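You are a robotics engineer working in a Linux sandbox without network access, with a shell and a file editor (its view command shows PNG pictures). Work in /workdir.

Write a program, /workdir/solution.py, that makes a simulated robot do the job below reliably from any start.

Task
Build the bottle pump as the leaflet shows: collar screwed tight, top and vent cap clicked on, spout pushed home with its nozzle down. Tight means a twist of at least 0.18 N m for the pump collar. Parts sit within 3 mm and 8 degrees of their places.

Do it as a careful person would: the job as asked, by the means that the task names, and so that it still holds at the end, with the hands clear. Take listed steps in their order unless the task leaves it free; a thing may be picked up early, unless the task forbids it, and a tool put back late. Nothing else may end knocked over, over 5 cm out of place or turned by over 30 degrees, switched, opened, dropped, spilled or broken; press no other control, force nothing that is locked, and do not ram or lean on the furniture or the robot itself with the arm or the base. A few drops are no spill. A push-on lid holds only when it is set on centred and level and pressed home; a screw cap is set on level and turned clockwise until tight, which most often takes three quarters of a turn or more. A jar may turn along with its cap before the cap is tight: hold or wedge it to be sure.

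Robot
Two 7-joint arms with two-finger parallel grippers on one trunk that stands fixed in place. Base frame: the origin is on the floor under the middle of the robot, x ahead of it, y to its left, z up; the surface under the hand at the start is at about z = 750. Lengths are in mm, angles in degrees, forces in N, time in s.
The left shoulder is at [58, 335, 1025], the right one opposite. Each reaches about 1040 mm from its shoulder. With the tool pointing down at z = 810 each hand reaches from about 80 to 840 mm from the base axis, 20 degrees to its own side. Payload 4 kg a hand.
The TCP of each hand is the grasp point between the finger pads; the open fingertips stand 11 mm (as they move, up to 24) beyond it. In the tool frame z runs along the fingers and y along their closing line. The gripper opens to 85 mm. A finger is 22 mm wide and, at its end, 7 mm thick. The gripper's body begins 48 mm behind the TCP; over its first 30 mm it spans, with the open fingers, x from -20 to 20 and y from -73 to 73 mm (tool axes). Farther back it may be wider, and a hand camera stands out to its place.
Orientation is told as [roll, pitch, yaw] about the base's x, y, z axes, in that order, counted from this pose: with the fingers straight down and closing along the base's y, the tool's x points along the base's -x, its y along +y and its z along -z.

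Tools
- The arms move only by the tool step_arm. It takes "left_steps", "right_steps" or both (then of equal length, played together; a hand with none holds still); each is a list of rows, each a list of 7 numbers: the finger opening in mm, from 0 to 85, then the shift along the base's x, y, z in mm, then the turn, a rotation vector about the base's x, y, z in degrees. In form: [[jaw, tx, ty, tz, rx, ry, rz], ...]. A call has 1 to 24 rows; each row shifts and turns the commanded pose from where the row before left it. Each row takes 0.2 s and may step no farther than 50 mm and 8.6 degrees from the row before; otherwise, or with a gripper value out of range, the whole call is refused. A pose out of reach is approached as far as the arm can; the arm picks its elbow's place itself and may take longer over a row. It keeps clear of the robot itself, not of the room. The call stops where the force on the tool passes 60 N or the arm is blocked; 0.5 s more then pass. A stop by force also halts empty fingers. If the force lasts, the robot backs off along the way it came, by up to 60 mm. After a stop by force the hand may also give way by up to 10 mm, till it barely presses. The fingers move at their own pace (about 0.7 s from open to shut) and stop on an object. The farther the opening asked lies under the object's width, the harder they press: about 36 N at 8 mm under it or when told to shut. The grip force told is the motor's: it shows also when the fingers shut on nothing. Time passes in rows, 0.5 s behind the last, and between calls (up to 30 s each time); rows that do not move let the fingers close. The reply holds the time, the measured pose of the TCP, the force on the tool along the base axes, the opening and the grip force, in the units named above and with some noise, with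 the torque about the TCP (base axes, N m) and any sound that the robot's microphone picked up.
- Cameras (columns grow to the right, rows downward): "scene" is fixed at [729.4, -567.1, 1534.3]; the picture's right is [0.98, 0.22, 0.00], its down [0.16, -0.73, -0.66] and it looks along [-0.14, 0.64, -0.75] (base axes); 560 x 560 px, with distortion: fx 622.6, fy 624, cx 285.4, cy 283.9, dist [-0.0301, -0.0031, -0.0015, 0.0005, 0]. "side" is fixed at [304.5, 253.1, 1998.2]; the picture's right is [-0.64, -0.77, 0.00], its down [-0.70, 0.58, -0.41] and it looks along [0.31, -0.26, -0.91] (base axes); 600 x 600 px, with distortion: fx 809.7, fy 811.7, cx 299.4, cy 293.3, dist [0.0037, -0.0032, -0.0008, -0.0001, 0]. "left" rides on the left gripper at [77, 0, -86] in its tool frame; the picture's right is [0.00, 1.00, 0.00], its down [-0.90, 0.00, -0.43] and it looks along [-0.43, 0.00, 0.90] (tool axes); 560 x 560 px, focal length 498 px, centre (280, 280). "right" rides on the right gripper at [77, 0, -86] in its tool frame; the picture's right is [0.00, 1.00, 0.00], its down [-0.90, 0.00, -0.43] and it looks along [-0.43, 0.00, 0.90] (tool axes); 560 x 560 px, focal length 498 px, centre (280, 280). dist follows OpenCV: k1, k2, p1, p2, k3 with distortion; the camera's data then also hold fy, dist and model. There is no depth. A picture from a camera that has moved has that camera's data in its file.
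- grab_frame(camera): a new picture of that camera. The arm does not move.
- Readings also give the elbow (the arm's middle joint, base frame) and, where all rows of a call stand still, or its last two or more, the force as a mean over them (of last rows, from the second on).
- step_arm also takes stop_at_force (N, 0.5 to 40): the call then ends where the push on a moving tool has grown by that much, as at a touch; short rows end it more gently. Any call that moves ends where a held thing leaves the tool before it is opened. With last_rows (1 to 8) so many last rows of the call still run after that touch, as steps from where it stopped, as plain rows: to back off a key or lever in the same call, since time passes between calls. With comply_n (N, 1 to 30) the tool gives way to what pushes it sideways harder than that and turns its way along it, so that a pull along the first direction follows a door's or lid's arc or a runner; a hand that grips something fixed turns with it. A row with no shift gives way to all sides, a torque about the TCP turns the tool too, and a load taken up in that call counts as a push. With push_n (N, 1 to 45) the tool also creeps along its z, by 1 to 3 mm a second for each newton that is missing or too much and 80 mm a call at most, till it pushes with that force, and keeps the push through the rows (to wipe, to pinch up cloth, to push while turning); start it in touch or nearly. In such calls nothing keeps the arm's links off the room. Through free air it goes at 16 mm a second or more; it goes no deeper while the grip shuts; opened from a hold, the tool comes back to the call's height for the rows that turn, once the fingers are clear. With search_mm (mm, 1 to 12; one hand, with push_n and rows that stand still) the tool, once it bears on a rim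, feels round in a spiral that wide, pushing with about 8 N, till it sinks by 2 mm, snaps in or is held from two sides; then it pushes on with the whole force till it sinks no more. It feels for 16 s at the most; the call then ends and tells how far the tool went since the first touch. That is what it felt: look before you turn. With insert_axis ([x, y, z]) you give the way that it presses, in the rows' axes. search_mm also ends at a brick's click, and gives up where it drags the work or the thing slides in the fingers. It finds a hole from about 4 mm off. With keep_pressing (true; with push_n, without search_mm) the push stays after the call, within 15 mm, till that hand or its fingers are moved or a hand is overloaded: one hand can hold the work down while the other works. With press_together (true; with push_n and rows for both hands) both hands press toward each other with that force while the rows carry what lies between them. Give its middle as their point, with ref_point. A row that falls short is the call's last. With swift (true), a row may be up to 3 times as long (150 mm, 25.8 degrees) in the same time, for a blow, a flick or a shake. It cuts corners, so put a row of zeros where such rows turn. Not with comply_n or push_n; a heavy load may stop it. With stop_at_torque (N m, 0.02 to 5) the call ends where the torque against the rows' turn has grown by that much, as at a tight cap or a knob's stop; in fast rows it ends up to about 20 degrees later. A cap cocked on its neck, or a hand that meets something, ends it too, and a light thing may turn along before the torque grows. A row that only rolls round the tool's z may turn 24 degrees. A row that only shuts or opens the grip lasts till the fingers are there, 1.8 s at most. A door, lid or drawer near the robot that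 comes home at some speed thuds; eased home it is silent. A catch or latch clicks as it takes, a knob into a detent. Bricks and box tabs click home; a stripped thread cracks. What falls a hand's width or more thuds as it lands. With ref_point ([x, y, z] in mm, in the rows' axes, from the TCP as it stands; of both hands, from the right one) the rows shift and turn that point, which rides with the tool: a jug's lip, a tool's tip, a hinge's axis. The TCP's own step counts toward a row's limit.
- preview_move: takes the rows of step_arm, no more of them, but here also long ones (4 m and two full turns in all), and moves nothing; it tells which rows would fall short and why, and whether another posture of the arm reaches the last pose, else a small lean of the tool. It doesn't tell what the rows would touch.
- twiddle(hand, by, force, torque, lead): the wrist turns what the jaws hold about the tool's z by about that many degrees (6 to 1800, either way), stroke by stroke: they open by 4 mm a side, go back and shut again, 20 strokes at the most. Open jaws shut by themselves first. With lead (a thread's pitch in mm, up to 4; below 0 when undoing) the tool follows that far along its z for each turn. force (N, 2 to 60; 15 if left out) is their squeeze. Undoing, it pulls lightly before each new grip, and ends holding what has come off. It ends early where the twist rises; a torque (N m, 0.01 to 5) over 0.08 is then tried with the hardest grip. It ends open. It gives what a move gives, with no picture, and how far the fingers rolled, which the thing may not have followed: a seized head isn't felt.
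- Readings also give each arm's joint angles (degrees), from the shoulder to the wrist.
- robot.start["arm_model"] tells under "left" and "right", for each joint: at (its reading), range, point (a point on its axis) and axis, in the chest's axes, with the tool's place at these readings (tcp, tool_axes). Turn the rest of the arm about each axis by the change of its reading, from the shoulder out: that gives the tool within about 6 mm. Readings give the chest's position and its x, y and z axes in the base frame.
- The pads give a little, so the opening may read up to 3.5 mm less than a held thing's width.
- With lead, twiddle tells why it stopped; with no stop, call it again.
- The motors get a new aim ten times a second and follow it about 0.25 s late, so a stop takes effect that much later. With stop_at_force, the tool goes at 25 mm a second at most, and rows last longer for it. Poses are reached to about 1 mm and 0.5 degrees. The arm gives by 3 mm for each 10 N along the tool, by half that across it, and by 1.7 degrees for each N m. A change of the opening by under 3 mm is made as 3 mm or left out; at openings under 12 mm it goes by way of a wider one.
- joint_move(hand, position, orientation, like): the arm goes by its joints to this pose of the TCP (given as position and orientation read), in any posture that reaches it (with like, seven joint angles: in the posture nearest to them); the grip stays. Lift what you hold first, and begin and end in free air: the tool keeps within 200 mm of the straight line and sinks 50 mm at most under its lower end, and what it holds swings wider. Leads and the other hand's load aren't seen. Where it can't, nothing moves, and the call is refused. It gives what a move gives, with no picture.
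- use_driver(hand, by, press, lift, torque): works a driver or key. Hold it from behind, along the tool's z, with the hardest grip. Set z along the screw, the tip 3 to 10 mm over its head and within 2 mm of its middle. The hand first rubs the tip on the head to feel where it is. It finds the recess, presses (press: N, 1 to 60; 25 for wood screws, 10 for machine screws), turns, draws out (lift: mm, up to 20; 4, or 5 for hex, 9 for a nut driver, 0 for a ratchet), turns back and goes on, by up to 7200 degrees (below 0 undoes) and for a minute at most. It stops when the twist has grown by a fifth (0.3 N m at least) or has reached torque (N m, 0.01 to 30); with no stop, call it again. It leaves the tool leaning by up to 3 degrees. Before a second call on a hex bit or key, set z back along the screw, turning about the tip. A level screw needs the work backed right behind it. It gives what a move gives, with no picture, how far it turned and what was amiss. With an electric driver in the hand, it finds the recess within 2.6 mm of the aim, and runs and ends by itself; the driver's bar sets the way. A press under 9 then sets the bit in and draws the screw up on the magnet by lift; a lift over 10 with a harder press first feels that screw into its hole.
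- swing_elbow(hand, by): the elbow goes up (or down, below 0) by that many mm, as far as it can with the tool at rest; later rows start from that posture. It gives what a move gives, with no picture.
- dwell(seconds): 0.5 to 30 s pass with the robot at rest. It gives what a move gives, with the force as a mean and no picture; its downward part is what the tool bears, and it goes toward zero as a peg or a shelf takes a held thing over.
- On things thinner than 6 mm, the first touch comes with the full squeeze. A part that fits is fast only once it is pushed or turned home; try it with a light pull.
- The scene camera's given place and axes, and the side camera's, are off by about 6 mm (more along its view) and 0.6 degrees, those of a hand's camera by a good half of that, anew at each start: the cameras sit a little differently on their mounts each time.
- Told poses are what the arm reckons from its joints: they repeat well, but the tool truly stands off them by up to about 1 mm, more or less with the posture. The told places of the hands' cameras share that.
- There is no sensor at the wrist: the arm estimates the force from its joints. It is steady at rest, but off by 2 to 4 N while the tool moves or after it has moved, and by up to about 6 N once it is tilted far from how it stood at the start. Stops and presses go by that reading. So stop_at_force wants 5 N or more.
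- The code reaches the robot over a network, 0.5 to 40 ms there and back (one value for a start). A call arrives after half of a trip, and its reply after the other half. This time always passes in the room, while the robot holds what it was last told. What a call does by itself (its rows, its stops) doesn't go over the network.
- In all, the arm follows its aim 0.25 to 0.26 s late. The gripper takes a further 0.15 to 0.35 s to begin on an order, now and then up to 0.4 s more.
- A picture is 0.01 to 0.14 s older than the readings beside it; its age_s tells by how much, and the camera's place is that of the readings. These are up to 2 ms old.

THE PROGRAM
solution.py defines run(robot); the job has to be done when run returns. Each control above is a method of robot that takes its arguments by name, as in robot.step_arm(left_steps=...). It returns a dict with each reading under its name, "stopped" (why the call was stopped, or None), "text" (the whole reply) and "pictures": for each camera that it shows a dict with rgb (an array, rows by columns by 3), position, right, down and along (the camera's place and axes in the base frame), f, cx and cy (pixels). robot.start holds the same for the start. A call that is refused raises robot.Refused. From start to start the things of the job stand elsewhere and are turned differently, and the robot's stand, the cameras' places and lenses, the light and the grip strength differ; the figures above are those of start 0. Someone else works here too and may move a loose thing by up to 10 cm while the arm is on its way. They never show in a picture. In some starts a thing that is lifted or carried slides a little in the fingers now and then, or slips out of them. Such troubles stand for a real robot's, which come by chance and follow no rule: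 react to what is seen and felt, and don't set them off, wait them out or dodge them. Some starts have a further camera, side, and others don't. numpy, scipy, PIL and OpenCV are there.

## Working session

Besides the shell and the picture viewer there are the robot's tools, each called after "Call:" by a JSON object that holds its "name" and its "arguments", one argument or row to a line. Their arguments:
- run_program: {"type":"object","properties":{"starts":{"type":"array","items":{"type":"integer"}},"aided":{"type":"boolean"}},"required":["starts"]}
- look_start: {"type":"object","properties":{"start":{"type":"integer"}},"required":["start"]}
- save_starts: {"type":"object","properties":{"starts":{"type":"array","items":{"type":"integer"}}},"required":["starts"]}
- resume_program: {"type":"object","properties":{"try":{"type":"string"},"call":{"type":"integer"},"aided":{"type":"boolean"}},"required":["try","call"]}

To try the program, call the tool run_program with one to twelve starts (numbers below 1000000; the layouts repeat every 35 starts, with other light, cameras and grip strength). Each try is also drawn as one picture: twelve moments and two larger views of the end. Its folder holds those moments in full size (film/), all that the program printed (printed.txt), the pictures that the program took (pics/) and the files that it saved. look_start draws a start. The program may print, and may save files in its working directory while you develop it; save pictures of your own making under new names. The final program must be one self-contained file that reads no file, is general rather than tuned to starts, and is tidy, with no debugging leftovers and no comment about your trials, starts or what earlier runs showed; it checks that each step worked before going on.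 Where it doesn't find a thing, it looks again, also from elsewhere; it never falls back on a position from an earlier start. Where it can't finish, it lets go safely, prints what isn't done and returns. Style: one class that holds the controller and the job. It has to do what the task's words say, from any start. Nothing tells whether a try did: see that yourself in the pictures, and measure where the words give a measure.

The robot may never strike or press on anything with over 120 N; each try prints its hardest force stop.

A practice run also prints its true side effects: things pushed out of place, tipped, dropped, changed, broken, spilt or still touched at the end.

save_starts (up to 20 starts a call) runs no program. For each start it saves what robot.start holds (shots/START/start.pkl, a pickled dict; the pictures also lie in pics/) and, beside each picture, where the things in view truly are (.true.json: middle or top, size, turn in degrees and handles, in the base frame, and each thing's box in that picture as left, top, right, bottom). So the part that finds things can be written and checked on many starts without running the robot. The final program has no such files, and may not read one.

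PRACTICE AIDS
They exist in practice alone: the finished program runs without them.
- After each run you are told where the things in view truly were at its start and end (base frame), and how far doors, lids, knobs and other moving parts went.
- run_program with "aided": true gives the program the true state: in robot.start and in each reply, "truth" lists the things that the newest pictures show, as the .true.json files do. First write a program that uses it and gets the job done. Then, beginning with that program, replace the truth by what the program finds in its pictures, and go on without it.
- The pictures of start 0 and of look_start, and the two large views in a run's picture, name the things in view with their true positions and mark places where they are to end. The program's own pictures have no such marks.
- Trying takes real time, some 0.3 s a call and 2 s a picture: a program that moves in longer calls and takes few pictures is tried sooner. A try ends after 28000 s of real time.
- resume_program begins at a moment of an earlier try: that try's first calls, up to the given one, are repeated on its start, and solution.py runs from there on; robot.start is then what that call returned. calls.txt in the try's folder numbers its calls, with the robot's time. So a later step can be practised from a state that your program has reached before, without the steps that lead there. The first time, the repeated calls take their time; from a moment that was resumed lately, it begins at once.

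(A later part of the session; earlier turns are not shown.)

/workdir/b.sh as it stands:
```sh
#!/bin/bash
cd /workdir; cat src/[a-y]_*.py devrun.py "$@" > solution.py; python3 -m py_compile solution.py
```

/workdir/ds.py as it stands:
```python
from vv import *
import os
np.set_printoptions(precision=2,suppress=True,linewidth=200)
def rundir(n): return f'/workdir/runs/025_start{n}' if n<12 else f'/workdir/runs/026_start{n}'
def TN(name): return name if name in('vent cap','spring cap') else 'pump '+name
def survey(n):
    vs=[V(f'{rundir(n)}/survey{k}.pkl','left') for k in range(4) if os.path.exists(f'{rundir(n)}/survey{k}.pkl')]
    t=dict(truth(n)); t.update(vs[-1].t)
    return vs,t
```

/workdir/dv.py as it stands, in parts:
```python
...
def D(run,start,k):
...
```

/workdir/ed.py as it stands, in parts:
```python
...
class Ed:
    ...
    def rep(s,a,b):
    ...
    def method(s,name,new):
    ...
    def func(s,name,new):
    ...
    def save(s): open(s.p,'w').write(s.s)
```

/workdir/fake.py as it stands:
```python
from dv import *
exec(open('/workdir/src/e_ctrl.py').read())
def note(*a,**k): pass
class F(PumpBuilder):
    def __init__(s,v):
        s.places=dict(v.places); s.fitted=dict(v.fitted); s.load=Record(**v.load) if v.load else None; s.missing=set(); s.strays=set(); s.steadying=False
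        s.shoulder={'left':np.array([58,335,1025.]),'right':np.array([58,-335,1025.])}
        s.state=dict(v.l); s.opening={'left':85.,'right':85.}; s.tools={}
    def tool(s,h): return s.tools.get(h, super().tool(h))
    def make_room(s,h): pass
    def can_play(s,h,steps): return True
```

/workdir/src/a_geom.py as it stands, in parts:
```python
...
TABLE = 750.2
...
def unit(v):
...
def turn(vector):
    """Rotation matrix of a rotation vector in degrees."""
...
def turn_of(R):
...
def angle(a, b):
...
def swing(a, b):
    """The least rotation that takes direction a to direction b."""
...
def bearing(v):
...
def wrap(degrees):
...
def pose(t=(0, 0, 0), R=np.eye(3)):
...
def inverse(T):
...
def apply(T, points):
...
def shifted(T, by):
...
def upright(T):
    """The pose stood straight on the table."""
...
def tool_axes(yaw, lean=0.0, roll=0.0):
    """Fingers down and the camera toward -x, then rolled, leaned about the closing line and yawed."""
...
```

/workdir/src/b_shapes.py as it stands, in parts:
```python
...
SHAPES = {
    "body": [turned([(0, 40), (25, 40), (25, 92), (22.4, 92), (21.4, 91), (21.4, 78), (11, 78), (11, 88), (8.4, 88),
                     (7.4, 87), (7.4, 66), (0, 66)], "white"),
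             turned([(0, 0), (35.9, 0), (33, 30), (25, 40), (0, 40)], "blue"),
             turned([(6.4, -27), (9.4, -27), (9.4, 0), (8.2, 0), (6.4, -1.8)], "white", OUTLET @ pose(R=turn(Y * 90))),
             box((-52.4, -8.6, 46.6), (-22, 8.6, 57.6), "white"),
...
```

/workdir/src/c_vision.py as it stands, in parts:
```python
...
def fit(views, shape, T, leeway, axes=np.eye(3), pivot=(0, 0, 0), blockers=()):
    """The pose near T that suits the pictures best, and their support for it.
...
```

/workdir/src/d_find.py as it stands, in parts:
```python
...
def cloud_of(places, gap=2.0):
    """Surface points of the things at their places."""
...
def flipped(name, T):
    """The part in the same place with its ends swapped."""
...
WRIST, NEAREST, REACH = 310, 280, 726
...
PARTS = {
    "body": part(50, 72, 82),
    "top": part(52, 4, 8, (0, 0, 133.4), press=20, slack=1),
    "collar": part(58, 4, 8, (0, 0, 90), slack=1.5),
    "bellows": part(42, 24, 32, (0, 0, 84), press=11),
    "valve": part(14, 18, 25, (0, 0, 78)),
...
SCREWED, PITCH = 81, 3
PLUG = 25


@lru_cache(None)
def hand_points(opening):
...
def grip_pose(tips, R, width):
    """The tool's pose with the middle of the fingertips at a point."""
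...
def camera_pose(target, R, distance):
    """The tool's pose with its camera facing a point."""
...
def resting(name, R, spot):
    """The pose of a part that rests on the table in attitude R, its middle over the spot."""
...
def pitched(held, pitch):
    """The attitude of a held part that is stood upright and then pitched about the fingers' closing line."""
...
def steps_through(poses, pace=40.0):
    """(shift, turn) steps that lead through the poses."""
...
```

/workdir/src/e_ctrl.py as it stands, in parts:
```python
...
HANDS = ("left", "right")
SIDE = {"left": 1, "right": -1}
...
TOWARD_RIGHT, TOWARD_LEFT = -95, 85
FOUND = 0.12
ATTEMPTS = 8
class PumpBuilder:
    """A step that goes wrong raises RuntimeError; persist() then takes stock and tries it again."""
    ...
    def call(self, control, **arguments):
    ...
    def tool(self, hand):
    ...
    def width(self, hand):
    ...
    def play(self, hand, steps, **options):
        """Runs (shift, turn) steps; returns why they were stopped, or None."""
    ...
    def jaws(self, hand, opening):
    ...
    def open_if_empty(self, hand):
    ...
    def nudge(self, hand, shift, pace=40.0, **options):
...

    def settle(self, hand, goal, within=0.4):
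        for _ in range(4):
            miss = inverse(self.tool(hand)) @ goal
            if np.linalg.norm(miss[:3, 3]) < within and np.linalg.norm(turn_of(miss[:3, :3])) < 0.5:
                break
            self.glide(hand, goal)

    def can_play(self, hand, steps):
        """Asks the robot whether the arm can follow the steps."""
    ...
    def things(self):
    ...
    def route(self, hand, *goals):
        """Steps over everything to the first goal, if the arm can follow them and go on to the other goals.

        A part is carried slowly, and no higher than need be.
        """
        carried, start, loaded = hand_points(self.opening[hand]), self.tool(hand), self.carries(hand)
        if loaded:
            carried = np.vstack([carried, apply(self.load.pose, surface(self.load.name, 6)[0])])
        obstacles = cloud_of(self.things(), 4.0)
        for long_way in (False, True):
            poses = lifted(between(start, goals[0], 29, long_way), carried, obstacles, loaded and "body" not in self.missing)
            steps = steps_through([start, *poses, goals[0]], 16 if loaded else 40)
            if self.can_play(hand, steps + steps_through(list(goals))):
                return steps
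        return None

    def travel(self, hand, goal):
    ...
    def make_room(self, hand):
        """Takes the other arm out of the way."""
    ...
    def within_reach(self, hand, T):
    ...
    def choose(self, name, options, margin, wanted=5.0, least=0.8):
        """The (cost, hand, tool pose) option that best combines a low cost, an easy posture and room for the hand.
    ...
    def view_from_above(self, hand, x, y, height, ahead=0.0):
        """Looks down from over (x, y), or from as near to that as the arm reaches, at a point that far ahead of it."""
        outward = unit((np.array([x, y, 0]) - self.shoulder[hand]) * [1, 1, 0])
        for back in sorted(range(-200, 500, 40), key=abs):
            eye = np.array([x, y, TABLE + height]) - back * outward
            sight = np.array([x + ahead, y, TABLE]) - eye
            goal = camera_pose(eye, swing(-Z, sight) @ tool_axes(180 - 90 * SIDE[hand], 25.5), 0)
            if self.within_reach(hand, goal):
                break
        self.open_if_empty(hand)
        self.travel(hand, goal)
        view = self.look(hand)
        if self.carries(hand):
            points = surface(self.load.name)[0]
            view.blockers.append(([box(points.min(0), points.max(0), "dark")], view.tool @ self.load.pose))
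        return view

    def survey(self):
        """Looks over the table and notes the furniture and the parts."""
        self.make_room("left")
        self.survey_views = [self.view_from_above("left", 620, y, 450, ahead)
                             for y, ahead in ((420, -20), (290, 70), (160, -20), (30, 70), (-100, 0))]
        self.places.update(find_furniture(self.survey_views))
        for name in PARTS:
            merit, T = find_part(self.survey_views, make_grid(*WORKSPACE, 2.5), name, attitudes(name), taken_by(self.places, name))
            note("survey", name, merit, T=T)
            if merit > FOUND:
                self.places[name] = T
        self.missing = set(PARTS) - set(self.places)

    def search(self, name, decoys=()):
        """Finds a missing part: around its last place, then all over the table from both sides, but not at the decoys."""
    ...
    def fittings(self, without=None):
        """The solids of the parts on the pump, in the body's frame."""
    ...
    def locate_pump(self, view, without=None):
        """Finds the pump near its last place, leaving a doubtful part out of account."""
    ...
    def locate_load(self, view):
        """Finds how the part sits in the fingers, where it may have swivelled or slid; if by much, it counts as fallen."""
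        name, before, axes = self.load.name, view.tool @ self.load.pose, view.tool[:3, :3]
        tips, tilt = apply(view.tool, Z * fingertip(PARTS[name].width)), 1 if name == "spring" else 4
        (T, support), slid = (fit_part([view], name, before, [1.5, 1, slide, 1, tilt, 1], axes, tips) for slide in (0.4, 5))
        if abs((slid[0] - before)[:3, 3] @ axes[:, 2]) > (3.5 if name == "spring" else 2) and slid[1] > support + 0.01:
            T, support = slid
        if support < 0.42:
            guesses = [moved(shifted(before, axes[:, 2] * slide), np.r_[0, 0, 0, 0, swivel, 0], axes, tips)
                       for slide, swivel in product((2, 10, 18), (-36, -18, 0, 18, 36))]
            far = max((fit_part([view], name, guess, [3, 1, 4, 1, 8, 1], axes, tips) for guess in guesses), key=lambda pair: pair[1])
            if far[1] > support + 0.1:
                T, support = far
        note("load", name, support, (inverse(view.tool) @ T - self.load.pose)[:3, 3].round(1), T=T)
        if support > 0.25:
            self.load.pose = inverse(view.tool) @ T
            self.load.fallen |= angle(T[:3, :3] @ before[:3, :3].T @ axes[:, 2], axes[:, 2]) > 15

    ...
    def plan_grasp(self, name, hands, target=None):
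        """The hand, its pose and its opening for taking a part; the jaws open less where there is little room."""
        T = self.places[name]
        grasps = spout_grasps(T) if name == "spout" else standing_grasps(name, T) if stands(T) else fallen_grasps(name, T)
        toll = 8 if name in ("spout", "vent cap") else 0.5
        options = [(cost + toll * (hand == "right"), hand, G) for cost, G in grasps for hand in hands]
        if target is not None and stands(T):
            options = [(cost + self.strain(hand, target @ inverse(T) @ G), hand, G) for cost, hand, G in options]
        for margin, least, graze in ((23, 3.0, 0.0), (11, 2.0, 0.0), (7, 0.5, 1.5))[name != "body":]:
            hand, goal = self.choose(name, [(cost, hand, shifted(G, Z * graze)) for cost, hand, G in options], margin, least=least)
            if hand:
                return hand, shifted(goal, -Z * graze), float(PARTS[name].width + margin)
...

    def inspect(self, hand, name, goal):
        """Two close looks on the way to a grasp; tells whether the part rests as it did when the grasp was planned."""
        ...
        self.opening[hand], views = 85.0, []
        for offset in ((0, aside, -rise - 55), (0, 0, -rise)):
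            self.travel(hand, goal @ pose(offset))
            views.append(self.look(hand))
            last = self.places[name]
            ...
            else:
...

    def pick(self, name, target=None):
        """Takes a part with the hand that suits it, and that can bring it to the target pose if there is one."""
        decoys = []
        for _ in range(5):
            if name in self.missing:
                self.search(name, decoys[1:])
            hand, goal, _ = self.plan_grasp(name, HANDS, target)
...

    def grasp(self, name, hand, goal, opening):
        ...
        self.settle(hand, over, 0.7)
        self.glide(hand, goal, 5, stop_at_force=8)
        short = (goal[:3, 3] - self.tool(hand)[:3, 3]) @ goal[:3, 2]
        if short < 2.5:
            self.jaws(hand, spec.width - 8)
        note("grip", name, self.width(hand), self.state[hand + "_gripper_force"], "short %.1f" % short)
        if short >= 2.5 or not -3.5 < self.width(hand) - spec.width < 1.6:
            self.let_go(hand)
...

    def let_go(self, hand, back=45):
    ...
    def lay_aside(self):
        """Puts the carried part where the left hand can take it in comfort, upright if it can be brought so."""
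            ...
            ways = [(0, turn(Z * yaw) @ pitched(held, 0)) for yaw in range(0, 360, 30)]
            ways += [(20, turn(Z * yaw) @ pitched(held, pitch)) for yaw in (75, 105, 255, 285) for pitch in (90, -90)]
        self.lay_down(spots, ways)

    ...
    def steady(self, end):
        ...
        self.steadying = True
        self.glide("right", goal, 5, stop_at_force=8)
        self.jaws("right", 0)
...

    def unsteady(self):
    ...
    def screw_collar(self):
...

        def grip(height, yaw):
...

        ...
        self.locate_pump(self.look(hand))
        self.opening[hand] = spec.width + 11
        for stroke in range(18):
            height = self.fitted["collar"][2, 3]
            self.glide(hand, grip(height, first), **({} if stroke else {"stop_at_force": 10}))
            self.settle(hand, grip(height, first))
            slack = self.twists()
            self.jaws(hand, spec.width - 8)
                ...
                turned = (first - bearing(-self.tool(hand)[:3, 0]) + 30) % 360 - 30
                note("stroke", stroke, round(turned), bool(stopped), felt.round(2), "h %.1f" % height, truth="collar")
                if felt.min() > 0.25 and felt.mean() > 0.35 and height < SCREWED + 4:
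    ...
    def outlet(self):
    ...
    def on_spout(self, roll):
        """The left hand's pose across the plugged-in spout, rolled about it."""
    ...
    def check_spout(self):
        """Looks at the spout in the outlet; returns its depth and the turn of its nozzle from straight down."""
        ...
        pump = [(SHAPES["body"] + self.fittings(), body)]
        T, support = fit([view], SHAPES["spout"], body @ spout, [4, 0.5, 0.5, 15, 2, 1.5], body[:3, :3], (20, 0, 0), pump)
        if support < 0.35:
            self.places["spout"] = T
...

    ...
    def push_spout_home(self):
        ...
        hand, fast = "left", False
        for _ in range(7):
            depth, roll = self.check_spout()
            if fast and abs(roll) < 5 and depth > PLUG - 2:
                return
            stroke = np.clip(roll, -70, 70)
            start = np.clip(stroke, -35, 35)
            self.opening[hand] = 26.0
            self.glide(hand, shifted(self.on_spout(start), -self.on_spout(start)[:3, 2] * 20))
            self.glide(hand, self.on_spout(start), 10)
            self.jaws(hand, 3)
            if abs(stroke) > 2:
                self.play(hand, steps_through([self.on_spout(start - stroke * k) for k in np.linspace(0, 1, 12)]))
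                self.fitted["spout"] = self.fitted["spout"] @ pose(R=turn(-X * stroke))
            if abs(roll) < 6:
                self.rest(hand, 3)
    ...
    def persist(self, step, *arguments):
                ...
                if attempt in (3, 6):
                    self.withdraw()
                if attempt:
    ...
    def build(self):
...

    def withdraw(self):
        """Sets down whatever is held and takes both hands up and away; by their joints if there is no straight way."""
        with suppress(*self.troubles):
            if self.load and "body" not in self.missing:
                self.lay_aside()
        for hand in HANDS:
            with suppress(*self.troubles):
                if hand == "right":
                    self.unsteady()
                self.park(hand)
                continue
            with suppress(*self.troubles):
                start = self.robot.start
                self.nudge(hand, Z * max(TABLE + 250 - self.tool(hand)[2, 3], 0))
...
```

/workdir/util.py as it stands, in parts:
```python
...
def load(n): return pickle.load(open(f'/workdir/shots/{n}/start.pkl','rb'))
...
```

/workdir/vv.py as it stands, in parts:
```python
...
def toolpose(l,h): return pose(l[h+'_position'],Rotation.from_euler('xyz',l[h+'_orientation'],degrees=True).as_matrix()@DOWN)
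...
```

Call:
{"name": "resume_program", "arguments": {
  "try": "034_start3",
  "call": 518,
  "aided": true
}}

```text
start 3: the program ran to its end; ended at 704 s after 7 calls; force stops 0; side effects: pump body is still touched; picture: runs/036_start3/film.png
truly, at the start (base frame, mm): pump body middle [551.0, 54.0, 801.0], turned -166.0 degrees; pump valve middle [454.0, 202.0, 766.0], turned -110.0 degrees; pump spring middle [644.0, 43.0, 775.0], turned 157.0 degrees; spring cap middle [731.0, 90.0, 758.0], turned -44.0 degrees; pump bellows middle [658.0, -40.0, 784.0], turned -90.0 degrees; pump spout middle [689.0, 169.0, 768.0], turned 172.0 degrees; vent cap middle [459.0, -25.0, 759.0], turned -69.0 degrees; pump collar middle [634.0, -124.0, 764.0], turned 87.0 degrees; pump top middle [507.0, -105.0, 767.0], turned -87.0 degrees; pump kit tray middle [588.0, 60.0, 773.0], turned -90.0 degrees
truly, at the end (base frame, mm): pump body middle [374.0, 1.0, 796.0], turned 83.0 degrees; pump valve middle [374.0, 2.0, 844.0], turned -147.0 degrees; pump spring middle [374.0, 2.0, 848.0], turned 143.0 degrees; spring cap middle [374.0, 3.0, 870.0], turned -82.0 degrees; pump bellows middle [374.0, 3.0, 863.0], turned -78.0 degrees; pump spout middle [373.0, 91.0, 805.0], turned 83.0 degrees; vent cap middle [369.0, -41.0, 817.0], turned 15.0 degrees; pump collar middle [374.0, 2.0, 840.0], turned 68.0 degrees; pump top middle [374.0, 3.0, 896.0], turned -102.0 degrees; pump kit tray middle [588.0, 60.0, 773.0], turned -90.0 degrees
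[-6.1, 81.5, -105.1, 109.7, 76.6, 101.4, 171.4] [472.1, 387.0, 1092.9] [[-175.0, 175.0], [-126.0, 126.0], [-175.0, 175.0], [2.0, 145.0], [-175.0, 175.0], [-117.0, 117.0], [-175.0, 175.0]]
35 left hand would fall short: row 3, 4, 5 (row 3: joint 6, 7 at its end (1 is at the shoulder); short by 5.0 mm and 6.0 degrees; another posture of the arm reaches the last pose)
25 left hand would fall short: row 3, 4 (row 3: joint 6, 7 at its end (1 is at the shoulder); short by 5.0 mm and 6.0 degrees; another posture of the arm reaches the last pose)
15 left hand would fall short: row 2 (row 2: joint 6, 7 at its end (1 is at the shoulder); short by 3.0 mm and 3.0 degrees; another posture of the arm reaches the last pose)
-25 every row is in reach
-35 every row is in reach
-45 left hand would fall short: row 6 (row 6: joint 4 at its end (1 is at the shoulder); short by 3.0 mm and 3.0 degrees; no clear posture reaches the last pose from here; it does with the tool turned by [2.0, 15.0, 0.0] degrees about the base axes)
time_s: 703.8
left_position: [389.8, 92.9, 845.7]
left_orientation: [-12.2, 0.0, -96.9]
left_wrist_force: [0.1, -1.6, 2.0]
left_moment: [0.09, -0.03, 0.08]
left_gripper_width: 26.5
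left_gripper_force: 0.1
left_joint angles: [-1.9, 94.7, -117.5, 98.4, 77.2, 117.5, 175.4]
left_elbow: [478.9, 359.0, 995.9]
left hand out of reach, approached as far as the arm can: row 3 (row 3: joint 6, 7 at its end (1 is at the shoulder); short by 5.0 mm and 6.0 degrees)
right_position: [367.3, -53.4, 808.2]
right_orientation: [-0.7, 70.1, -97.5]
right_wrist_force: [-2.1, -1.5, 1.0]
right_moment: [0.15, 0.0, -0.1 None
```

```bash
cd /workdir && cat > x1.py <<'E'
def run(robot):
    s=PumpBuilder(robot)
    print(s.shoulder,s.state['left_joint angles'],s.state['left_elbow'],s.state['left_position'])
    x,y,hand=620,-100,'left'
    outward = unit((np.array([x, y, 0]) - s.shoulder[hand]) * [1, 1, 0])
    for back in (0,40,80,120):
        eye = np.array([x, y, TABLE + 450]) - back * outward
        sight = np.array([x, y, TABLE]) - eye
        G = camera_pose(eye, swing(-Z, sight) @ tool_axes(180 - 90 * SIDE[hand], 25.5), 0)
        st=steps_through([s.tool('left'),G])
        rows=[[26.,*map(float,x),*map(float,r)] for x,r in st]
        print(back,G[:3,3].round(),np.linalg.norm(G[:3,3]-WRIST*G[:3,2]-s.shoulder[hand]),robot.preview_move(left_steps=rows)['text'][:420])
E
./b.sh x1.py; python3 -c "
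import pickle,numpy as np
for n in range(25):
  try: s=pickle.load(open(f'/workdir/shots/{n}/start.pkl','rb'))
  except: continue
  print(n,s['chest position'],np.round(np.array(s['arm_model']['left']['point'][1])+s['chest position']),np.round(s['chest axes'][0],3), end=' | ')"
```

```text
0 [-0.1, 0.0, 1024.7] [  58.  335. 1025.] [1. 0. 0.] | 1 [0.0, 0.1, 1024.8] [  62.  335. 1025.] [1. 0. 0.] | 2 [0.1, -0.1, 1024.7] [  60.  335. 1025.] [1. 0. 0.] | 3 [-0.1, 0.1, 1024.7] [  59.  335. 1025.] [1. 0. 0.] | 4 [-0.0, -0.0, 1024.8] [  60.  335. 1025.] [1. 0. 0.] | 5 [0.1, -0.1, 1024.9] [  56.  334. 1025.] [1. 0. 0.] | 6 [-0.1, -0.1, 1024.7] [  58.  335. 1025.] [1. 0. 0.] | 7 [-0.0, -0.0, 1024.9] [  56.  334. 1025.] [1. 0. 0.] | 8 [-0.1, -0.1, 1024.7] [  57.  334. 1025.] [1. 0. 0.] | 9 [-0.1, 0.1, 1024.8] [  59.  335. 1025.] [1. 0. 0.] | 10 [0.0, -0.2, 1024.8] [  60.  335. 1025.] [1. 0. 0.] | 11 [0.2, -0.0, 1024.9] [  62.  335. 1025.] [1. 0. 0.] | 12 [0.1, 0.0, 1024.8] [  56.  334. 1025.] [1. 0. 0.] | 13 [0.1, 0.1, 1024.9] [  60.  336. 1025.] [1. 0. 0.] | 14 [-0.1, -0.0, 1024.7] [  65.  328. 1025.] [1. 0. 0.] | 15 [0.1, -0.1, 1024.6] [  63.  334. 1025.] [1. 0. 0.] | 16 [0.1, 0.1, 1024.8] [  62.  335. 1025.] [1. 0. 0.] | 17 [-0.2, -0.1, 1024.8] [  55.  333. 1025.] [1. 0. 0.] | 18 [0.1, 0.1, 1024.7] [  58.  335. 1025.] [1. 0. 0.] | 19 [-0.1, -0.1, 1024.8] [  56.  333. 1025.] [1. 0. 0.] | 20 [-0.0, -0.1, 1024.8] [  60.  335. 1025.] [1. 0. 0.] | 21 [-0.0, -0.0, 1024.7] [  63.  335. 1025.] [1. 0. 0.] | 22 [-0.0, 0.0, 1024.9] [  59.  335. 1025.] [1. 0. 0.] | 23 [-0.2, -0.1, 1024.8] [  60.  335. 1025.] [1. 0. 0.] | 24 [0.1, 0.0, 1024.7] [  60.  335. 1025.] [1. 0. 0.] | 
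```

Call:
{"name": "resume_program", "arguments": {
  "try": "034_start14",
  "call": 19,
  "aided": true
}}

```text
start 14: the program ran to its end; ended at 17 s after 4 calls; force stops 0; side effects: none; picture: runs/037_start14/film.png
truly, at the start (base frame, mm): pump body middle [562.0, 203.0, 801.0], turned 29.0 degrees; pump valve middle [601.0, 315.0, 771.0], turned 1.0 degrees; pump spring middle [651.0, 299.0, 775.0], turned 149.0 degrees; spring cap middle [760.0, 244.0, 761.0], turned -44.0 degrees; pump bellows middle [672.0, 52.0, 784.0], turned 77.0 degrees; pump spout middle [774.0, 123.0, 759.0], turned -106.0 degrees; vent cap middle [578.0, 369.0, 764.0], turned 134.0 degrees; pump collar middle [682.0, -32.0, 764.0], turned -91.0 degrees; pump top middle [553.0, 89.0, 767.0], turned -88.0 degrees; pump kit tray middle [626.0, 174.0, 773.0], turned -91.0 degrees
truly, at the end (base frame, mm): pump body middle [562.0, 203.0, 801.0], turned 29.0 degrees; pump valve middle [601.0, 315.0, 771.0], turned 1.0 degrees; pump spring middle [651.0, 299.0, 775.0], turned 149.0 degrees; spring cap middle [760.0, 244.0, 761.0], turned -44.0 degrees; pump bellows middle [672.0, 52.0, 784.0], turned 77.0 degrees; pump spout middle [774.0, 123.0, 759.0], turned -106.0 degrees; vent cap middle [578.0, 369.0, 764.0], turned 134.0 degrees; pump collar middle [682.0, -32.0, 764.0], turned -91.0 degrees; pump top middle [553.0, 89.0, 767.0], turned -88.0 degrees; pump kit tray middle [626.0, 174.0, 773.0], turned -91.0 degrees; pump leaflet middle [918.0, 110.0, 883.0], turned -90.0 degrees
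{'left': array([  64.8,  327.8, 1024.7]), 'right': array([  63.8, -333.7, 1024.7])} [166.6, -43.9, 118.0, 58.4, 21.9, 74.2, 58.1] [343.1, 382.1, 1332.0] [636.7, 62.7, 1090.9]
0 [ 620.  -68. 1089.] 703.9331107398202 left hand would fall short: row 3, 4 (row 3: joint 1 at its end (1 is at the shoulder); short by 30.0 mm and 2.0 degrees; another posture of the arm reaches the last pose)
40 [ 596.  -49. 1088.] 653.0816176469444 every row is in reach
80 [ 572.  -31. 1088.] 603.3625031907876 every row is in reach
120 [ 548.  -12. 1088.] 555.1789133474626 every row is in reach
```

```bash
cd /workdir && cat > t.py <<'E'
from ds import *
for n in range(25):
    s=load(n); print(n,np.round(s['left_joint angles']).astype(int),np.round(s['right_joint angles']).astype(int),np.round(s['left_position']).astype(int),np.round(s['left_orientation'][2]),np.round(s['right_position']).astype(int),np.round(s['right_orientation'][2]))
import glob
for k in range(1,60,2):
    d=pk(f'runs/034_start3/p{k:03d}.pkl'); l=d['l']; h=d['hand']; T=toolpose(l,h)
    print(k,h[0],T[:3,3].round(),round(bearing(-T[:3,0])%360),round(angle(T[:3,2],-Z)),np.round(l[h+'_joint angles']).astype(int),np.round(l[h+'_elbow']).astype(int))
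E
./py t.py | sed 's/ \+/ /g'
```

```text
0 [-21 22 -62 88 20 81 137] [-41 32 -78 88 32 85 142] [ 424 178 1062] 0.0 [ 464 -284 1050] 0.0
1 [ 28 26 55 82 -21 83 -153] [ 34 16 -11 88 3 76 135] [ 509 384 1053] 0.0 [ 373 -50 1045] 0.0
2 [ 1 11 -23 89 4 82 155] [ 0 16 -34 77 9 90 147] [ 416 197 1083] 0.0 [ 431 -160 1119] 0.0
3 [-14 28 -48 80 21 81 146] [-27 31 -65 84 28 83 142] [ 503 205 1038] 0.0 [ 488 -238 1042] 0.0
4 [ 0 11 -26 80 5 90 154] [ 40 11 1 78 0 91 142] [ 418 192 1128] 0.0 [ 367 -81 1132] 0.0
5 [-44 22 -69 80 20 91 157] [ 15 20 -23 69 8 93 144] [ 446 310 1119] 0.0 [ 447 -108 1128] 0.0
6 [-20 23 -47 81 17 83 153] [ -5 19 -42 84 13 82 142] [ 484 246 1068] 0.0 [ 434 -153 1073] 0.0
7 [-50 43 -85 83 43 92 148] [ 7 23 -35 81 13 80 139] [ 496 383 1042] 0.0 [ 447 -108 1053] 0.0
8 [-33 17 -49 89 14 79 162] [ 18 22 -21 76 8 84 142] [ 451 302 1062] 0.0 [ 451 -88 1073] 0.0
9 [ -8 21 -49 83 16 84 139] [-25 18 -61 88 16 83 143] [ 435 150 1077] -0.0 [ 416 -196 1083] 0.0
10 [ 3 15 -29 80 7 86 148] [ -9 14 -42 79 10 90 148] [ 431 160 1104] 0.0 [ 422 -182 1127] 0.0
11 [ 17 21 -22 72 8 89 143] [-34 20 -74 87 19 87 141] [ 449 98 1104] 0.0 [ 408 -212 1099] 0.0
12 [-48 31 -81 91 30 84 145] [ 9 20 -30 72 10 90 142] [ 448 308 1053] 0.0 [ 446 -113 1111] -0.0
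13 [ 2 17 -34 74 10 91 145] [-12 29 -46 79 20 81 146] [ 435 148 1126] 0.0 [ 506 -199 1039] 0.0
14 [114 -33 78 91 32 96 146] [ 46 18 2 78 -1 84 136] [ 416 350 1106] 0.0 [ 376 -14 1081] 0.0
15 [ 34 26 66 85 -23 84 -148] [ 17 20 -21 72 7 89 143] [ 490 391 1060] 0.0 [ 449 -100 1105] 0.0
16 [ 20 23 -20 76 8 82 140] [ 44 25 74 81 -24 91 -151] [ 453 76 1060] 0.0 [ 478 -357 1101] 0.0
17 [-55 26 -81 90 26 86 152] [ 34 17 -10 89 3 75 135] [ 429 332 1077] -0.0 [ 373 -48 1037] 0.0
18 [-25 22 -47 90 16 75 156] [ 16 22 -23 78 8 82 142] [ 471 272 1027] 0.0 [ 450 -96 1062] 0.0
19 [ -52 38 -101 82 38 104 138] [ 15 24 -26 80 10 78 139] [ 430 333 1129] 0.0 [ 451 -88 1040] 0.0
20 [ -3 10 -27 88 5 83 156] [ 12 21 -26 76 9 86 142] [ 412 205 1094] 0.0 [ 447 -106 1087] 0.0
21 [ 29 20 60 88 -18 82 -148] [ 44 18 0 71 0 92 136] [ 461 425 1061] 0.0 [ 376 -18 1124] 0.0
22 [ -9 6 -28 88 3 87 161] [ 1 21 -38 81 13 82 141] [ 396 234 1117] 0.0 [ 441 -130 1070] 0.0
23 [ -4 26 -32 80 13 79 152] [-11 29 -47 77 21 83 145] [ 507 196 1036] 0.0 [ 508 -191 1047] 0.0
24 [ 0 19 -37 80 11 85 143] [-11 17 -47 83 13 85 144] [ 437 142 1091] 0.0 [ 427 -170 1092] 0.0
1 l [ 616. 453. 1089.] 91 26 [-31 50 -28 29 -3 111 99] [ 334 501 1295]
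3 l [ 615. 192. 1090.] 91 26 [-12 40 -30 51 -7 90 78] [ 320 393 1350]
5 l [ 620. -67. 1089.] 90 26 [ 18 49 -27 32 -1 87 56] [ 361 236 1303]
7 l [551. 56. 891.] 105 0 [ 21 43 -15 74 11 65 38] [ 328 232 1334]
9 l [330. 22. 980.] 131 25 [ 30 4 -19 122 1 29 0] [ 87 321 1445]
11 l [354. 2. 916.] 221 0 [ 54 26 8 99 -4 56 -85] [ 173 186 1404]
13 r [331. -24. 979.] 229 25 [-12 11 -68 122 24 31 -22] [ 132 -356 1439]
15 r [348. 3. 917.] 319 0 [ 8 48 -74 97 48 73 46] [ 366 -299 1312]
17 l [442. -24. 805.] 180 20 [ 62 39 16 106 13 22 -62] [ 190 96 1350]
19 l [354. 38. 900.] 85 16 [ 4 26 -41 114 6 37 50] [ 240 324 1405]
21 l [317. 34. 932.] 45 0 [ 17 25 -43 105 20 58 66] [ 228 285 1408]
23 l [467. 250. 874.] 165 0 [ 10 27 -1 107 0 47 3] [ 247 302 1401]
25 l [349. 25. 909.] 132 0 [ 38 25 -12 103 6 53 -4] [ 201 227 1408]
27 l [618. 2. 886.] 150 0 [29 54 -5 49 4 76 -2] [ 363 171 1270]
29 l [341. 31. 928.] 137 0 [ 38 22 -11 103 5 56 -9] [ 186 238 1416]
31 l [741. 142. 857.] 165 2 [14 66 -2 30 0 83 0] [ 434 240 1196]
33 l [343. 37. 920.] 129 8 [ 34 18 -15 112 6 43 -1] [ 169 264 1426]
35 r [632. 5. 906.] 210 1 [ 18 63 -48 39 42 89 -16] [ 417 -220 1218]
37 r [336. -33. 948.] 225 0 [ 4 34 -65 101 33 66 -34] [ 288 -321 1378]
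39 l [621. -73. 864.] 180 7 [ 38 58 2 46 2 71 -38] [ 345 115 1248]
41 l [331. 49. 940.] 131 8 [ 33 14 -14 113 4 45 0] [ 146 280 1434]
43 l [372. 5. 939.] 289 0 [ 63 26 24 96 -12 61 -144] [ 150 167 1402]
45 l [372. 4. 934.] 277 0 [ 62 26 23 96 -11 60 -132] [ 154 166 1401]
47 l [ 506. -103. 817.] 165 1 [ 41 55 -5 62 3 64 -30] [ 322 108 1267]
49 l [373. 5. 950.] 135 0 [ 36 25 -14 94 7 62 -7] [ 207 230 1406]
51 l [686. 182. 817.] 172 8 [13 52 -1 70 2 50 -7] [ 382 260 1286]
53 l [359. 286. 805.] 45 0 [-13 29 -28 131 31 27 95] [ 255 382 1394]
55 l [392. 140. 832.] 262 1 [ -13 85 -106 114 78 102 175] [ 465 436 1070]
57 l [383. 96. 851.] 263 0 [ -8 77 -101 110 74 95 172] [ 463 399 1124]
59 l [386. 97. 850.] 262 0 [ -7 82 -105 110 76 102 172] [ 471 391 1091]
```

```bash
cd /workdir && cat > t.py <<'E'
from fake import *
import time
def fallen_grasps(name, T):
    spec, lying = PARTS[name], abs(T[2, 2]) < 0.7
    for lean, depth, aside in product((-44, -38, -32, -26, -13, 0, 13, 26, 46, 52, 58, 64), (2, 4, 7, 10), (0, -3, 3, -6, 6, -8, 8)):
        for k, yaw in enumerate(bearing(T[:3, 2]) + np.arange(0, 360, 180 if lying else 30)):
            R = tool_axes(yaw, lean)
            G = grip_pose(apply(T, Z * spec.band) + R[:, 2] * depth + R[:, 0] * aside, R, spec.width)
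            if lying or k == 0:
                held = inverse(G) @ T
                lowest = max(apply(resting(name, pitched(held, pitch), (0, 0)) @ inverse(held), hand_points(spec.width + 11))[:, 2].min()
                             for pitch in ([0] if lying else [90, -90]))
            if lying or k==0: yield lean,depth,aside,k,lowest-TABLE,apply(G,hand_points(spec.width+11))[:,2].min()-TABLE
for name in PARTS:
    if name=='spout': continue
    for st,R in (('lying',turn(Y*90)),('head',turn(Y*180))):
        T=resting(name,R,np.array([430,230.])); t0=time.time()
        L=list(fallen_grasps(name,T)); L.sort(key=lambda x:-min(x[4],x[5],3.5)+ (abs(x[2])/4+(10-x[1])/3)*0.3)
        print(name,st,[tuple(round(float(a),1) for a in x) for x in L[:3]],'%.1f'%(time.time()-t0))
E
./py t.py
```

```text
body lying [(-44.0, 10.0, 0.0, 1.0, 68.8, 37.0), (-38.0, 10.0, 0.0, 1.0, 68.6, 37.3), (-32.0, 10.0, 0.0, 1.0, 68.6, 37.8)] 0.5
body head [(-13.0, 7.0, -3.0, 0.0, 9.2, 3.7), (-26.0, 4.0, 0.0, 0.0, 41.8, 3.7), (-13.0, 4.0, 0.0, 0.0, 12.7, 6.0)] 0.6
top lying [(64.0, 2.0, 0.0, 0.0, 3.6, 16.3), (58.0, 2.0, -3.0, 0.0, 4.2, 14.4), (64.0, 2.0, -3.0, 0.0, 5.0, 13.6)] 0.2
top head [(-32.0, 10.0, 0.0, 0.0, 12.6, 3.8), (-26.0, 10.0, 0.0, 0.0, 12.8, 4.5), (-38.0, 10.0, 0.0, 0.0, 12.6, 3.3)] 0.3
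collar lying [(64.0, 2.0, 0.0, 0.0, 4.0, 19.5), (64.0, 4.0, -3.0, 0.0, 3.5, 15.9), (-26.0, 7.0, 8.0, 1.0, 3.5, 17.0)] 0.2
collar head [(-26.0, 4.0, 0.0, 0.0, 18.6, 4.2), (58.0, 10.0, 8.0, 0.0, 12.9, 3.7), (64.0, 10.0, 8.0, 0.0, 14.3, 4.2)] 0.3
bellows lying [(-44.0, 10.0, 0.0, 1.0, 18.5, 11.0), (-38.0, 10.0, 0.0, 1.0, 18.4, 11.4), (-32.0, 10.0, 0.0, 1.0, 18.4, 11.8)] 0.3
bellows head [(-44.0, 10.0, 0.0, 0.0, 10.9, 12.2), (-38.0, 10.0, 0.0, 0.0, 10.8, 12.6), (-32.0, 10.0, 0.0, 0.0, 10.8, 13.0)] 0.4
valve lying [(-26.0, 2.0, -6.0, 1.0, 9.0, 3.4), (-44.0, 2.0, -8.0, 1.0, 10.3, 3.8), (-38.0, 2.0, -8.0, 1.0, 9.1, 3.9)] 0.1
valve head [(64.0, 2.0, 3.0, 0.0, -0.5, -0.9), (-26.0, 2.0, 3.0, 0.0, -1.1, -0.5), (58.0, 2.0, 3.0, 0.0, -1.7, -0.6)] 0.2
vent cap lying [(-26.0, 2.0, 3.0, 1.0, 1.2, 0.6), (58.0, 2.0, 3.0, 0.0, 0.4, 0.5), (64.0, 2.0, 3.0, 0.0, 1.6, 0.2)] 0.1
vent cap head [(64.0, 2.0, 3.0, 0.0, 0.6, 1.2), (-32.0, 2.0, 3.0, 0.0, 0.2, 0.4), (-26.0, 2.0, 6.0, 0.0, 2.6, 0.3)] 0.2
spring cap lying [(58.0, 2.0, 0.0, 0.0, 3.5, 5.3), (64.0, 2.0, 0.0, 0.0, 4.5, 4.8), (-44.0, 2.0, 3.0, 1.0, 3.7, 4.7)] 0.1
spring cap head [(58.0, 2.0, 8.0, 0.0, 4.3, 3.1), (64.0, 2.0, 8.0, 0.0, 6.0, 3.0), (52.0, 2.0, 8.0, 0.0, 2.7, 3.2)] 0.2
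spring lying [(-26.0, 7.0, 0.0, 1.0, 11.6, 4.1), (-32.0, 7.0, 0.0, 1.0, 11.6, 3.4), (-44.0, 10.0, -6.0, 1.0, 5.6, 4.4)] 0.2
spring head [(64.0, 7.0, 0.0, 0.0, 4.1, 3.6), (58.0, 7.0, 0.0, 0.0, 3.4, 3.6), (-32.0, 7.0, 3.0, 0.0, 4.2, 3.6)] 0.3
```

```bash
cd /workdir && cat > e.py <<'E'
from ed import *
e=Ed('d_find.py')
e.func('fallen_grasps','''def fallen_grasps(name, T):
    """Grasps of a part on its side or its head; all but the futile ones can set it down a quarter turn nearer to upright."""
    spec, lying, hand = PARTS[name], abs(T[2, 2]) < 0.7, hand_points(PARTS[name].width + 11)
    yaws = bearing(T[:3, 2]) + np.arange(0, 360, 180 if lying else 45)
    for yaw, lean in product(yaws, (-44, -38, -32, -26, -13, 0, 13, 26, 46, 52, 58, 64)):
        R = tool_axes(yaw, lean)
        for depth, aside in product((2, 4, 7, 10), (0, -3, 3, -6, 6, -8, 8)):
            G = grip_pose(apply(T, Z * spec.band) + R[:, 2] * depth + R[:, 0] * aside, R, spec.width)
            if apply(G, hand)[:, 2].min() > TABLE - 1:
                held = inverse(G) @ T
                room = max(apply(resting(name, pitched(held, pitch), (0, 0)) @ inverse(held), hand)[:, 2].min() - TABLE
                           for pitch in ([0] if lying else [90, -90]))
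                yield (FUTILE if room < -1 else 1.5 * max(3 - room, 0)) + abs(aside) / 4 + (10 - depth) / 3, G''')
e.rep('''PLUG = 25
''','''PLUG = 25
FUTILE = 100
''')
e.func('between','''def tilt_and_twist(start, goal):
    """The turn that swings the tool to its new direction, and the twist about that direction which is then left."""
    tilt = swing(start[:3, 2], goal[:3, 2])
    return turn_of(tilt), turn_of((tilt @ start[:3, :3]).T @ goal[:3, :3])[2]


def between(start, goal, pace=40.0, long_way=False):
    """Poses along the straight line; the tool swings and twists evenly."""
    tilt, twist = tilt_and_twist(start, goal)
    twist -= long_way * 360 * np.sign(twist)
    shift = goal[:3, 3] - start[:3, 3]
    n = int(max(np.linalg.norm(shift) / pace, (np.linalg.norm(tilt) + abs(twist)) / min(8.0, pace))) + 1
    return [pose(start[:3, 3] + shift * k, turn(tilt * k) @ start[:3, :3] @ turn(Z * twist * k)) for k in np.linspace(0, 1, n + 1)]''')
e.save()
e=Ed('e_ctrl.py')
e.rep('''FOUND = 0.12''','''EASY_JOINTS = [0, 15, -10, 110, 5, 55, 0]
FOUND = 0.12''')
e.method('glide','''    def is_at(self, hand, goal, mm, degrees):
        miss = inverse(self.tool(hand)) @ goal
        return np.linalg.norm(miss[:3, 3]) < mm and np.linalg.norm(turn_of(miss[:3, :3])) < degrees

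    def follow(self, hand, steps, goal):
        """Plays steps that lead to the goal, and sees that the hand gets there."""
        stopped = self.play(hand, steps)
        if stopped or not self.is_at(hand, goal, 6, 4):
            raise RuntimeError(f"the {hand} hand did not get to {goal[:3, 3].round()} ({stopped or 'out of reach'})")

    def glide(self, hand, goal, pace=40.0):
        self.follow(hand, steps_through([self.tool(hand), goal], pace), goal)

    def creep(self, hand, goal):
        """Moves slowly to the goal, or till the hand touches something."""
        self.play(hand, steps_through([self.tool(hand), goal], 5), stop_at_force=8)
''')
e.method('settle','''    def settle(self, hand, goal, within=0.4):
        for _ in range(4):
            if not self.is_at(hand, goal, within, 0.5):
                self.glide(hand, goal)
''')
e.rep('''        obstacles = cloud_of(self.things(), 4.0)
        for long_way in (False, True):
''','''        obstacles = cloud_of(self.things(), 4.0)
        sweep = wrap(bearing(goals[0][:3, 3] - self.shoulder[hand]) - bearing(start[:3, 3] - self.shoulder[hand]))
        wrist = self.state[hand + "_joint angles"][6] + SIDE[hand] * (tilt_and_twist(start, goals[0])[1] + sweep)
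        for long_way in (True, False) if abs(wrist) > 180 else (False, True):
''')
e.rep('''        A part is carried slowly, and no higher than need be.''','''        The wrist turns the way that winds it less. A part is carried slowly, and no higher than need be.''')
e.method('travel','''    def travel(self, hand, *goals):
        """Goes over everything to the first of the goals that the arm can reach."""
        for goal in goals:
            steps = self.route(hand, goal)
            if steps is not None:
                return self.follow(hand, steps, goal)
        raise RuntimeError(f"the {hand} arm has no way to where it is needed")
''')
e.method('park','''    def parked(self, hand):
        return pose((350, 380 * SIDE[hand], 1000), tool_axes(180))

    def park(self, hand):
        if not self.is_at(hand, self.parked(hand), 10, 10):
            self.open_if_empty(hand)
            self.travel(hand, self.parked(hand))

    def unwind(self, hand):
        """Parks an arm by its joints, in a posture that leaves each of them room to turn."""
        easy = np.abs(np.array(self.state[hand + "_joint angles"]) - EASY_JOINTS).max() < 60
        if not (easy and self.is_at(hand, self.parked(hand), 10, 10)):
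            self.nudge(hand, Z * max(TABLE + 250 - self.tool(hand)[2, 3], 0))
            with suppress(self.robot.Refused):
                self.call("joint_move", hand=hand, position=self.parked(hand)[:3, 3].tolist(), orientation=[0, 0, 180], like=EASY_JOINTS)
''')
e.rep('''        for back in sorted(range(-200, 500, 40), key=abs):
            eye = np.array([x, y, TABLE + height]) - back * outward
            sight = np.array([x + ahead, y, TABLE]) - eye
            goal = camera_pose(eye, swing(-Z, sight) @ tool_axes(180 - 90 * SIDE[hand], 25.5), 0)
            if self.within_reach(hand, goal):
                break
        self.open_if_empty(hand)
        self.travel(hand, goal)
''','''        eyes = [np.array([x, y, TABLE + height]) - back * outward for back in sorted(range(-200, 500, 40), key=abs)]
        goals = [camera_pose(eye, swing(-Z, (x + ahead, y, TABLE) - eye) @ tool_axes(180 - 90 * SIDE[hand], 25.5), 0) for eye in eyes]
        self.open_if_empty(hand)
        self.travel(hand, *[goal for goal in goals if self.within_reach(hand, goal)][:6])
''')
e.rep('''        self.make_room("left")
        self.survey_views = [''','''        self.unwind("right")
        self.unwind("left")
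        self.survey_views = [''')
e.rep('''            self.load.fallen |= angle(T[:3, :3] @ before[:3, :3].T @ axes[:, 2], axes[:, 2]) > 15''',
'''            axis = 0 if name == "spout" else 2
            self.load.fallen |= angle(T[:3, axis], before[:3, axis]) > 15''')
e.rep('''        for margin, least, graze in ((23, 3.0, 0.0), (11, 2.0, 0.0), (7, 0.5, 1.5))[name != "body":]:
            hand, goal = self.choose(name, [(cost, hand, shifted(G, Z * graze)) for cost, hand, G in options], margin, least=least)
''','''        for limit, (margin, least, graze) in product((FUTILE, np.inf), ((23, 3, 0), (11, 2, 0), (7, 0.5, 1.5))[name != "body":]):
            raised = [(cost, hand, shifted(G, Z * graze)) for cost, hand, G in options if cost < limit]
            hand, goal = self.choose(name, raised, margin, least=least)
''')
e.rep('''        for offset in ((0, aside, -rise - 55), (0, 0, -rise)):
            self.travel(hand, goal @ pose(offset))
''','''        for shares in ((1, 0.6, 0.3), (0,)):
            self.travel(hand, *(goal @ pose((0, aside * share, -rise - 55 * share)) for share in shares))
''')
e.rep('''        self.glide(hand, goal, 5, stop_at_force=8)
        short''','''        self.creep(hand, goal)
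        short''')
e.rep('''        self.glide("right", goal, 5, stop_at_force=8)''','''        self.creep("right", goal)''')
e.rep('''            ways += [(20, turn(Z * yaw) @ pitched(held, pitch)) for yaw in (75, 105, 255, 285) for pitch in (90, -90)]''',
'''            ways += [(abs(pitch) / 3, turn(Z * yaw) @ pitched(held, pitch)) for yaw in (75, 105, 255, 285) for pitch in (90, -90, 180)]''')
e.rep('''        for _ in range(4):
            if not self.load:
                self.pick(name, target)''','''        for _ in range(5):
            if not self.load:
                self.pick(name, target)''')
e.rep('''        self.opening[hand] = spec.width + 11
        for stroke in range(18):
            height = self.fitted["collar"][2, 3]
            self.glide(hand, grip(height, first), **({} if stroke else {"stop_at_force": 10}))
''','''        self.opening[hand] = spec.width + 11
        self.glide(hand, grip(self.fitted["collar"][2, 3] + 20, first))
        self.creep(hand, grip(self.fitted["collar"][2, 3], first))
        for _ in range(18):
            height = self.fitted["collar"][2, 3]
''')
e.rep('''note("stroke", stroke, round''','''note("stroke", round''')
e.rep('''        T, support = fit([view], SHAPES["spout"], body @ spout, [4, 0.5, 0.5, 15, 2, 1.5], body[:3, :3], (20, 0, 0), pump)
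        if support < 0.35:''','''        fits = [fit([view], SHAPES["spout"], body @ spout @ pose(R=turn(X * roll)), [4, 0.5, 0.5, 12, 2, 1.5], body[:3, :3], (20, 0, 0), pump)
                for roll in range(0, 360, 30)]
        T, support = max(fits, key=lambda pair: pair[1])
        if support < 0.35:''')
e.rep('''        for _ in range(7):
            depth, roll = self.check_spout()''','''        for _ in range(10):
            depth, roll = self.check_spout()''')
e.rep('''            stroke = np.clip(roll, -70, 70)
            start = np.clip(stroke, -35, 35)
''','''            low, high = (next((side * lean for lean in (35, 22, 10)
                               if self.can_play(hand, steps_through([self.tool(hand), self.on_spout(side * lean)]))), 0) for side in (-1, 1))
            stroke = np.clip(roll, low - high, high - low)
            start = np.clip(stroke, low, high)
''')
e.rep('''            self.jaws(hand, 3)
''','''            self.jaws(hand, 3)
            if abs(self.width(hand) - PARTS["spout"].width) > 3:
                self.let_go(hand)
                raise RuntimeError("the fingers missed the spout")
''')
e.method('withdraw','''    def withdraw(self):
        """Lays down whatever is held and takes both hands up and away."""
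        with suppress(*self.troubles):
            if self.load and "body" not in self.missing:
                self.lay_aside()
        for hand in HANDS:
            with suppress(*self.troubles):
                if hand == "right":
                    self.unsteady()
                self.park(hand)
            with suppress(*self.troubles):
                self.unwind(hand)
''')
e.save()
E
./py e.py; cat > t.py <<'E'
from fake import *
import time
for st,ks in ((3,range(56,77,2)),(2,range(61,65)),(8,range(57,61)),(0,range(60,65))):
  for k in ks:
    v=D('034',st,k)
    if 'spout' not in v.fitted: continue
    f=F(v); f.locate_pump(v,'spout'); spout=f.fitted.pop('spout'); body=f.places['body']; pump=[(SHAPES['body']+f.fittings(),body)]
    fits = [fit([v], SHAPES["spout"], body @ spout @ pose(R=turn(X * roll)), [4, 0.5, 0.5, 12, 2, 1.5], body[:3, :3], (20, 0, 0), pump) for roll in range(0, 360, 30)]
    fits.sort(key=lambda p:-p[1]); out=[]
    for T,s in fits:
        T=inverse(f.outlet())@T; r=turn_of(swing(T[:3,0],X)@T[:3,:3])[0]
        if not out or all(abs(wrap(r-o[1]))>20 for o in out): out.append((s,r,T[0,3]))
    print(st,k,v.t['pump spout']['tilt'],*['| %.2f %4.0f %.1f'%o for o in out[:3]])
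E
./py t.py
```

```text
3 56 89 | 0.65   88 -17.4 | 0.57  166 -15.2 | 0.54    4 -31.5
3 58 90 | 0.65   89 -18.0 | 0.58  135 -15.6 | 0.57  168 -15.2
3 60 90 | 0.63   90 -25.5 | 0.55  168 -23.4 | 0.52 -146 -23.7
3 62 90 | 0.65   88 -25.2 | 0.56  165 -23.7 | 0.52    5 -23.6
3 64 84 | 0.61   82 -25.6 | 0.51  124 -24.4 | 0.50  166 -25.3
3 66 118 | 0.63  116 -25.6 | 0.50   27 -31.1 | 0.49 -119 -24.1
3 68 134 | 0.65  134 -25.4 | 0.53  175 -25.0 | 0.53 -147 -24.0
3 70 120 | 0.65  117 -25.5 | 0.53   78 -28.1 | 0.52   28 -31.0
3 72 120 | 0.64  120 -24.6 | 0.53  170 -22.7 | 0.51   72 -27.3
3 74 112 | 0.63  109 -24.8 | 0.54  166 -23.9 | 0.52   44 -29.3
3 76 116 | 0.63  116 -25.2 | 0.53   76 -28.1 | 0.50  169 -25.1
2 61 90 | 0.68  -96 -17.8 | 0.60 -166 -15.9 | 0.56  162 -15.9
2 62 19 | 0.70  -20 -19.0 | 0.58 -162 -17.6 | 0.57 -101 -17.5
2 63 3 | 0.70   -0 -18.3 | 0.58  179 -17.1 | 0.57 -149 -16.6
2 64 2 | 0.70    0 -25.5 | 0.55  174 -23.8 | 0.53 -147 -23.9
8 58 46 | 0.69   46 -17.7 | 0.56  164 -15.8 | 0.52  113 -15.8
8 59 3 | 0.72   -0 -17.2 | 0.56  172 -15.8 | 0.53 -150 -16.0
8 60 2 | 0.69   -0 -25.6 | 0.51  173 -24.0 | 0.50 -149 -23.9
0 61 105 | 0.61  102 -16.6 | 0.53  166 -15.0 | 0.48    0 -15.7
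0 62 30 | 0.67   31 -16.1 | 0.54  164 -14.0 | 0.50  -20 -14.3
0 63 4 | 0.67    1 -16.0 | 0.54 -180 -14.4 | 0.51  148 -14.1
0 64 2 | 0.65   -0 -25.5 | 0.48  146 -23.8 | 0.47  -99 -24.1
```

```bash
cd /workdir && cat > e.py <<'E'
from ed import *
e=Ed('e_ctrl.py')
e.method('creep','''    def creep(self, hand, goal):
        """Moves slowly along the tool to the goal; tells whether it got there before it touched anything."""
        self.play(hand, steps_through([self.tool(hand), goal], 5), stop_at_force=8)
        return (goal[:3, 3] - self.tool(hand)[:3, 3]) @ goal[:3, 2] < 2.5
''')
e.rep('''        self.creep(hand, goal)
        short = (goal[:3, 3] - self.tool(hand)[:3, 3]) @ goal[:3, 2]
        if short < 2.5:
''','''        if self.creep(hand, goal):
''')
e.rep(''', "short %.1f" % short)
        if short >= 2.5 or not -3.5''',''', "short %.1f" % ((goal[:3, 3] - self.tool(hand)[:3, 3]) @ goal[:3, 2]))
        if not -3.5''')
e.rep('''        self.creep("right", goal)
        self.jaws("right", 0)
''','''        if self.creep("right", goal):
            self.jaws("right", 0)
''')
e.rep('''        self.creep(hand, grip(self.fitted["collar"][2, 3], first))
''','''        if not self.creep(hand, grip(self.fitted["collar"][2, 3], first)):
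            self.nudge(hand, Z * 70)
            raise RuntimeError("the fingers do not pass over the collar")
''')
e.save()
E
./py e.py; cat > x2.py <<'E'
class Sab(Dev):
    def __init__(s,robot):
        super().__init__(robot); s.done=set(); s.turns=1+int(robot.start['left_position'][0])%2
    def put_on(s,name):
        if name not in s.done:
            s.done.add(name); turns=1 if name in('spring',) else s.turns
            note('SABOTAGE',name,turns)
            try:
                for k in range(turns):
                    for _ in range(3):
                        if name in s.missing: s.search(name)
                        hand,goal,_=s.plan_grasp(name,HANDS)
                        if s.inspect(hand,name,goal): break
                    s.places[name]=flipped(name,s.places[name])
                    s.grasp(name,*s.plan_grasp(name,HANDS)); s.lay_aside()
                    s.places[name]=flipped(name,s.places[name]); s.strays.add(name)
                s.missing.add(name)
            finally: note('SABOTAGE over')
        return super().put_on(name)
def run(robot):
    global _S
    _S=Sab(robot); t=time.time(); _S.build(); print('calls',_S.ncall,'pics',_S.npic,'real %.0f cpu %.0f'%(time.time()-t,time.process_time()))
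E
./b.sh x2.py; python3 -c "
from util import *
print([(n,1+int(load(n)['left_position'][0])%2) for n in range(25)])"
```

```text
[(0, 2), (1, 2), (2, 2), (3, 1), (4, 2), (5, 1), (6, 1), (7, 1), (8, 1), (9, 1), (10, 1), (11, 1), (12, 1), (13, 2), (14, 1), (15, 2), (16, 2), (17, 2), (18, 1), (19, 1), (20, 2), (21, 2), (22, 1), (23, 2), (24, 2)]
```

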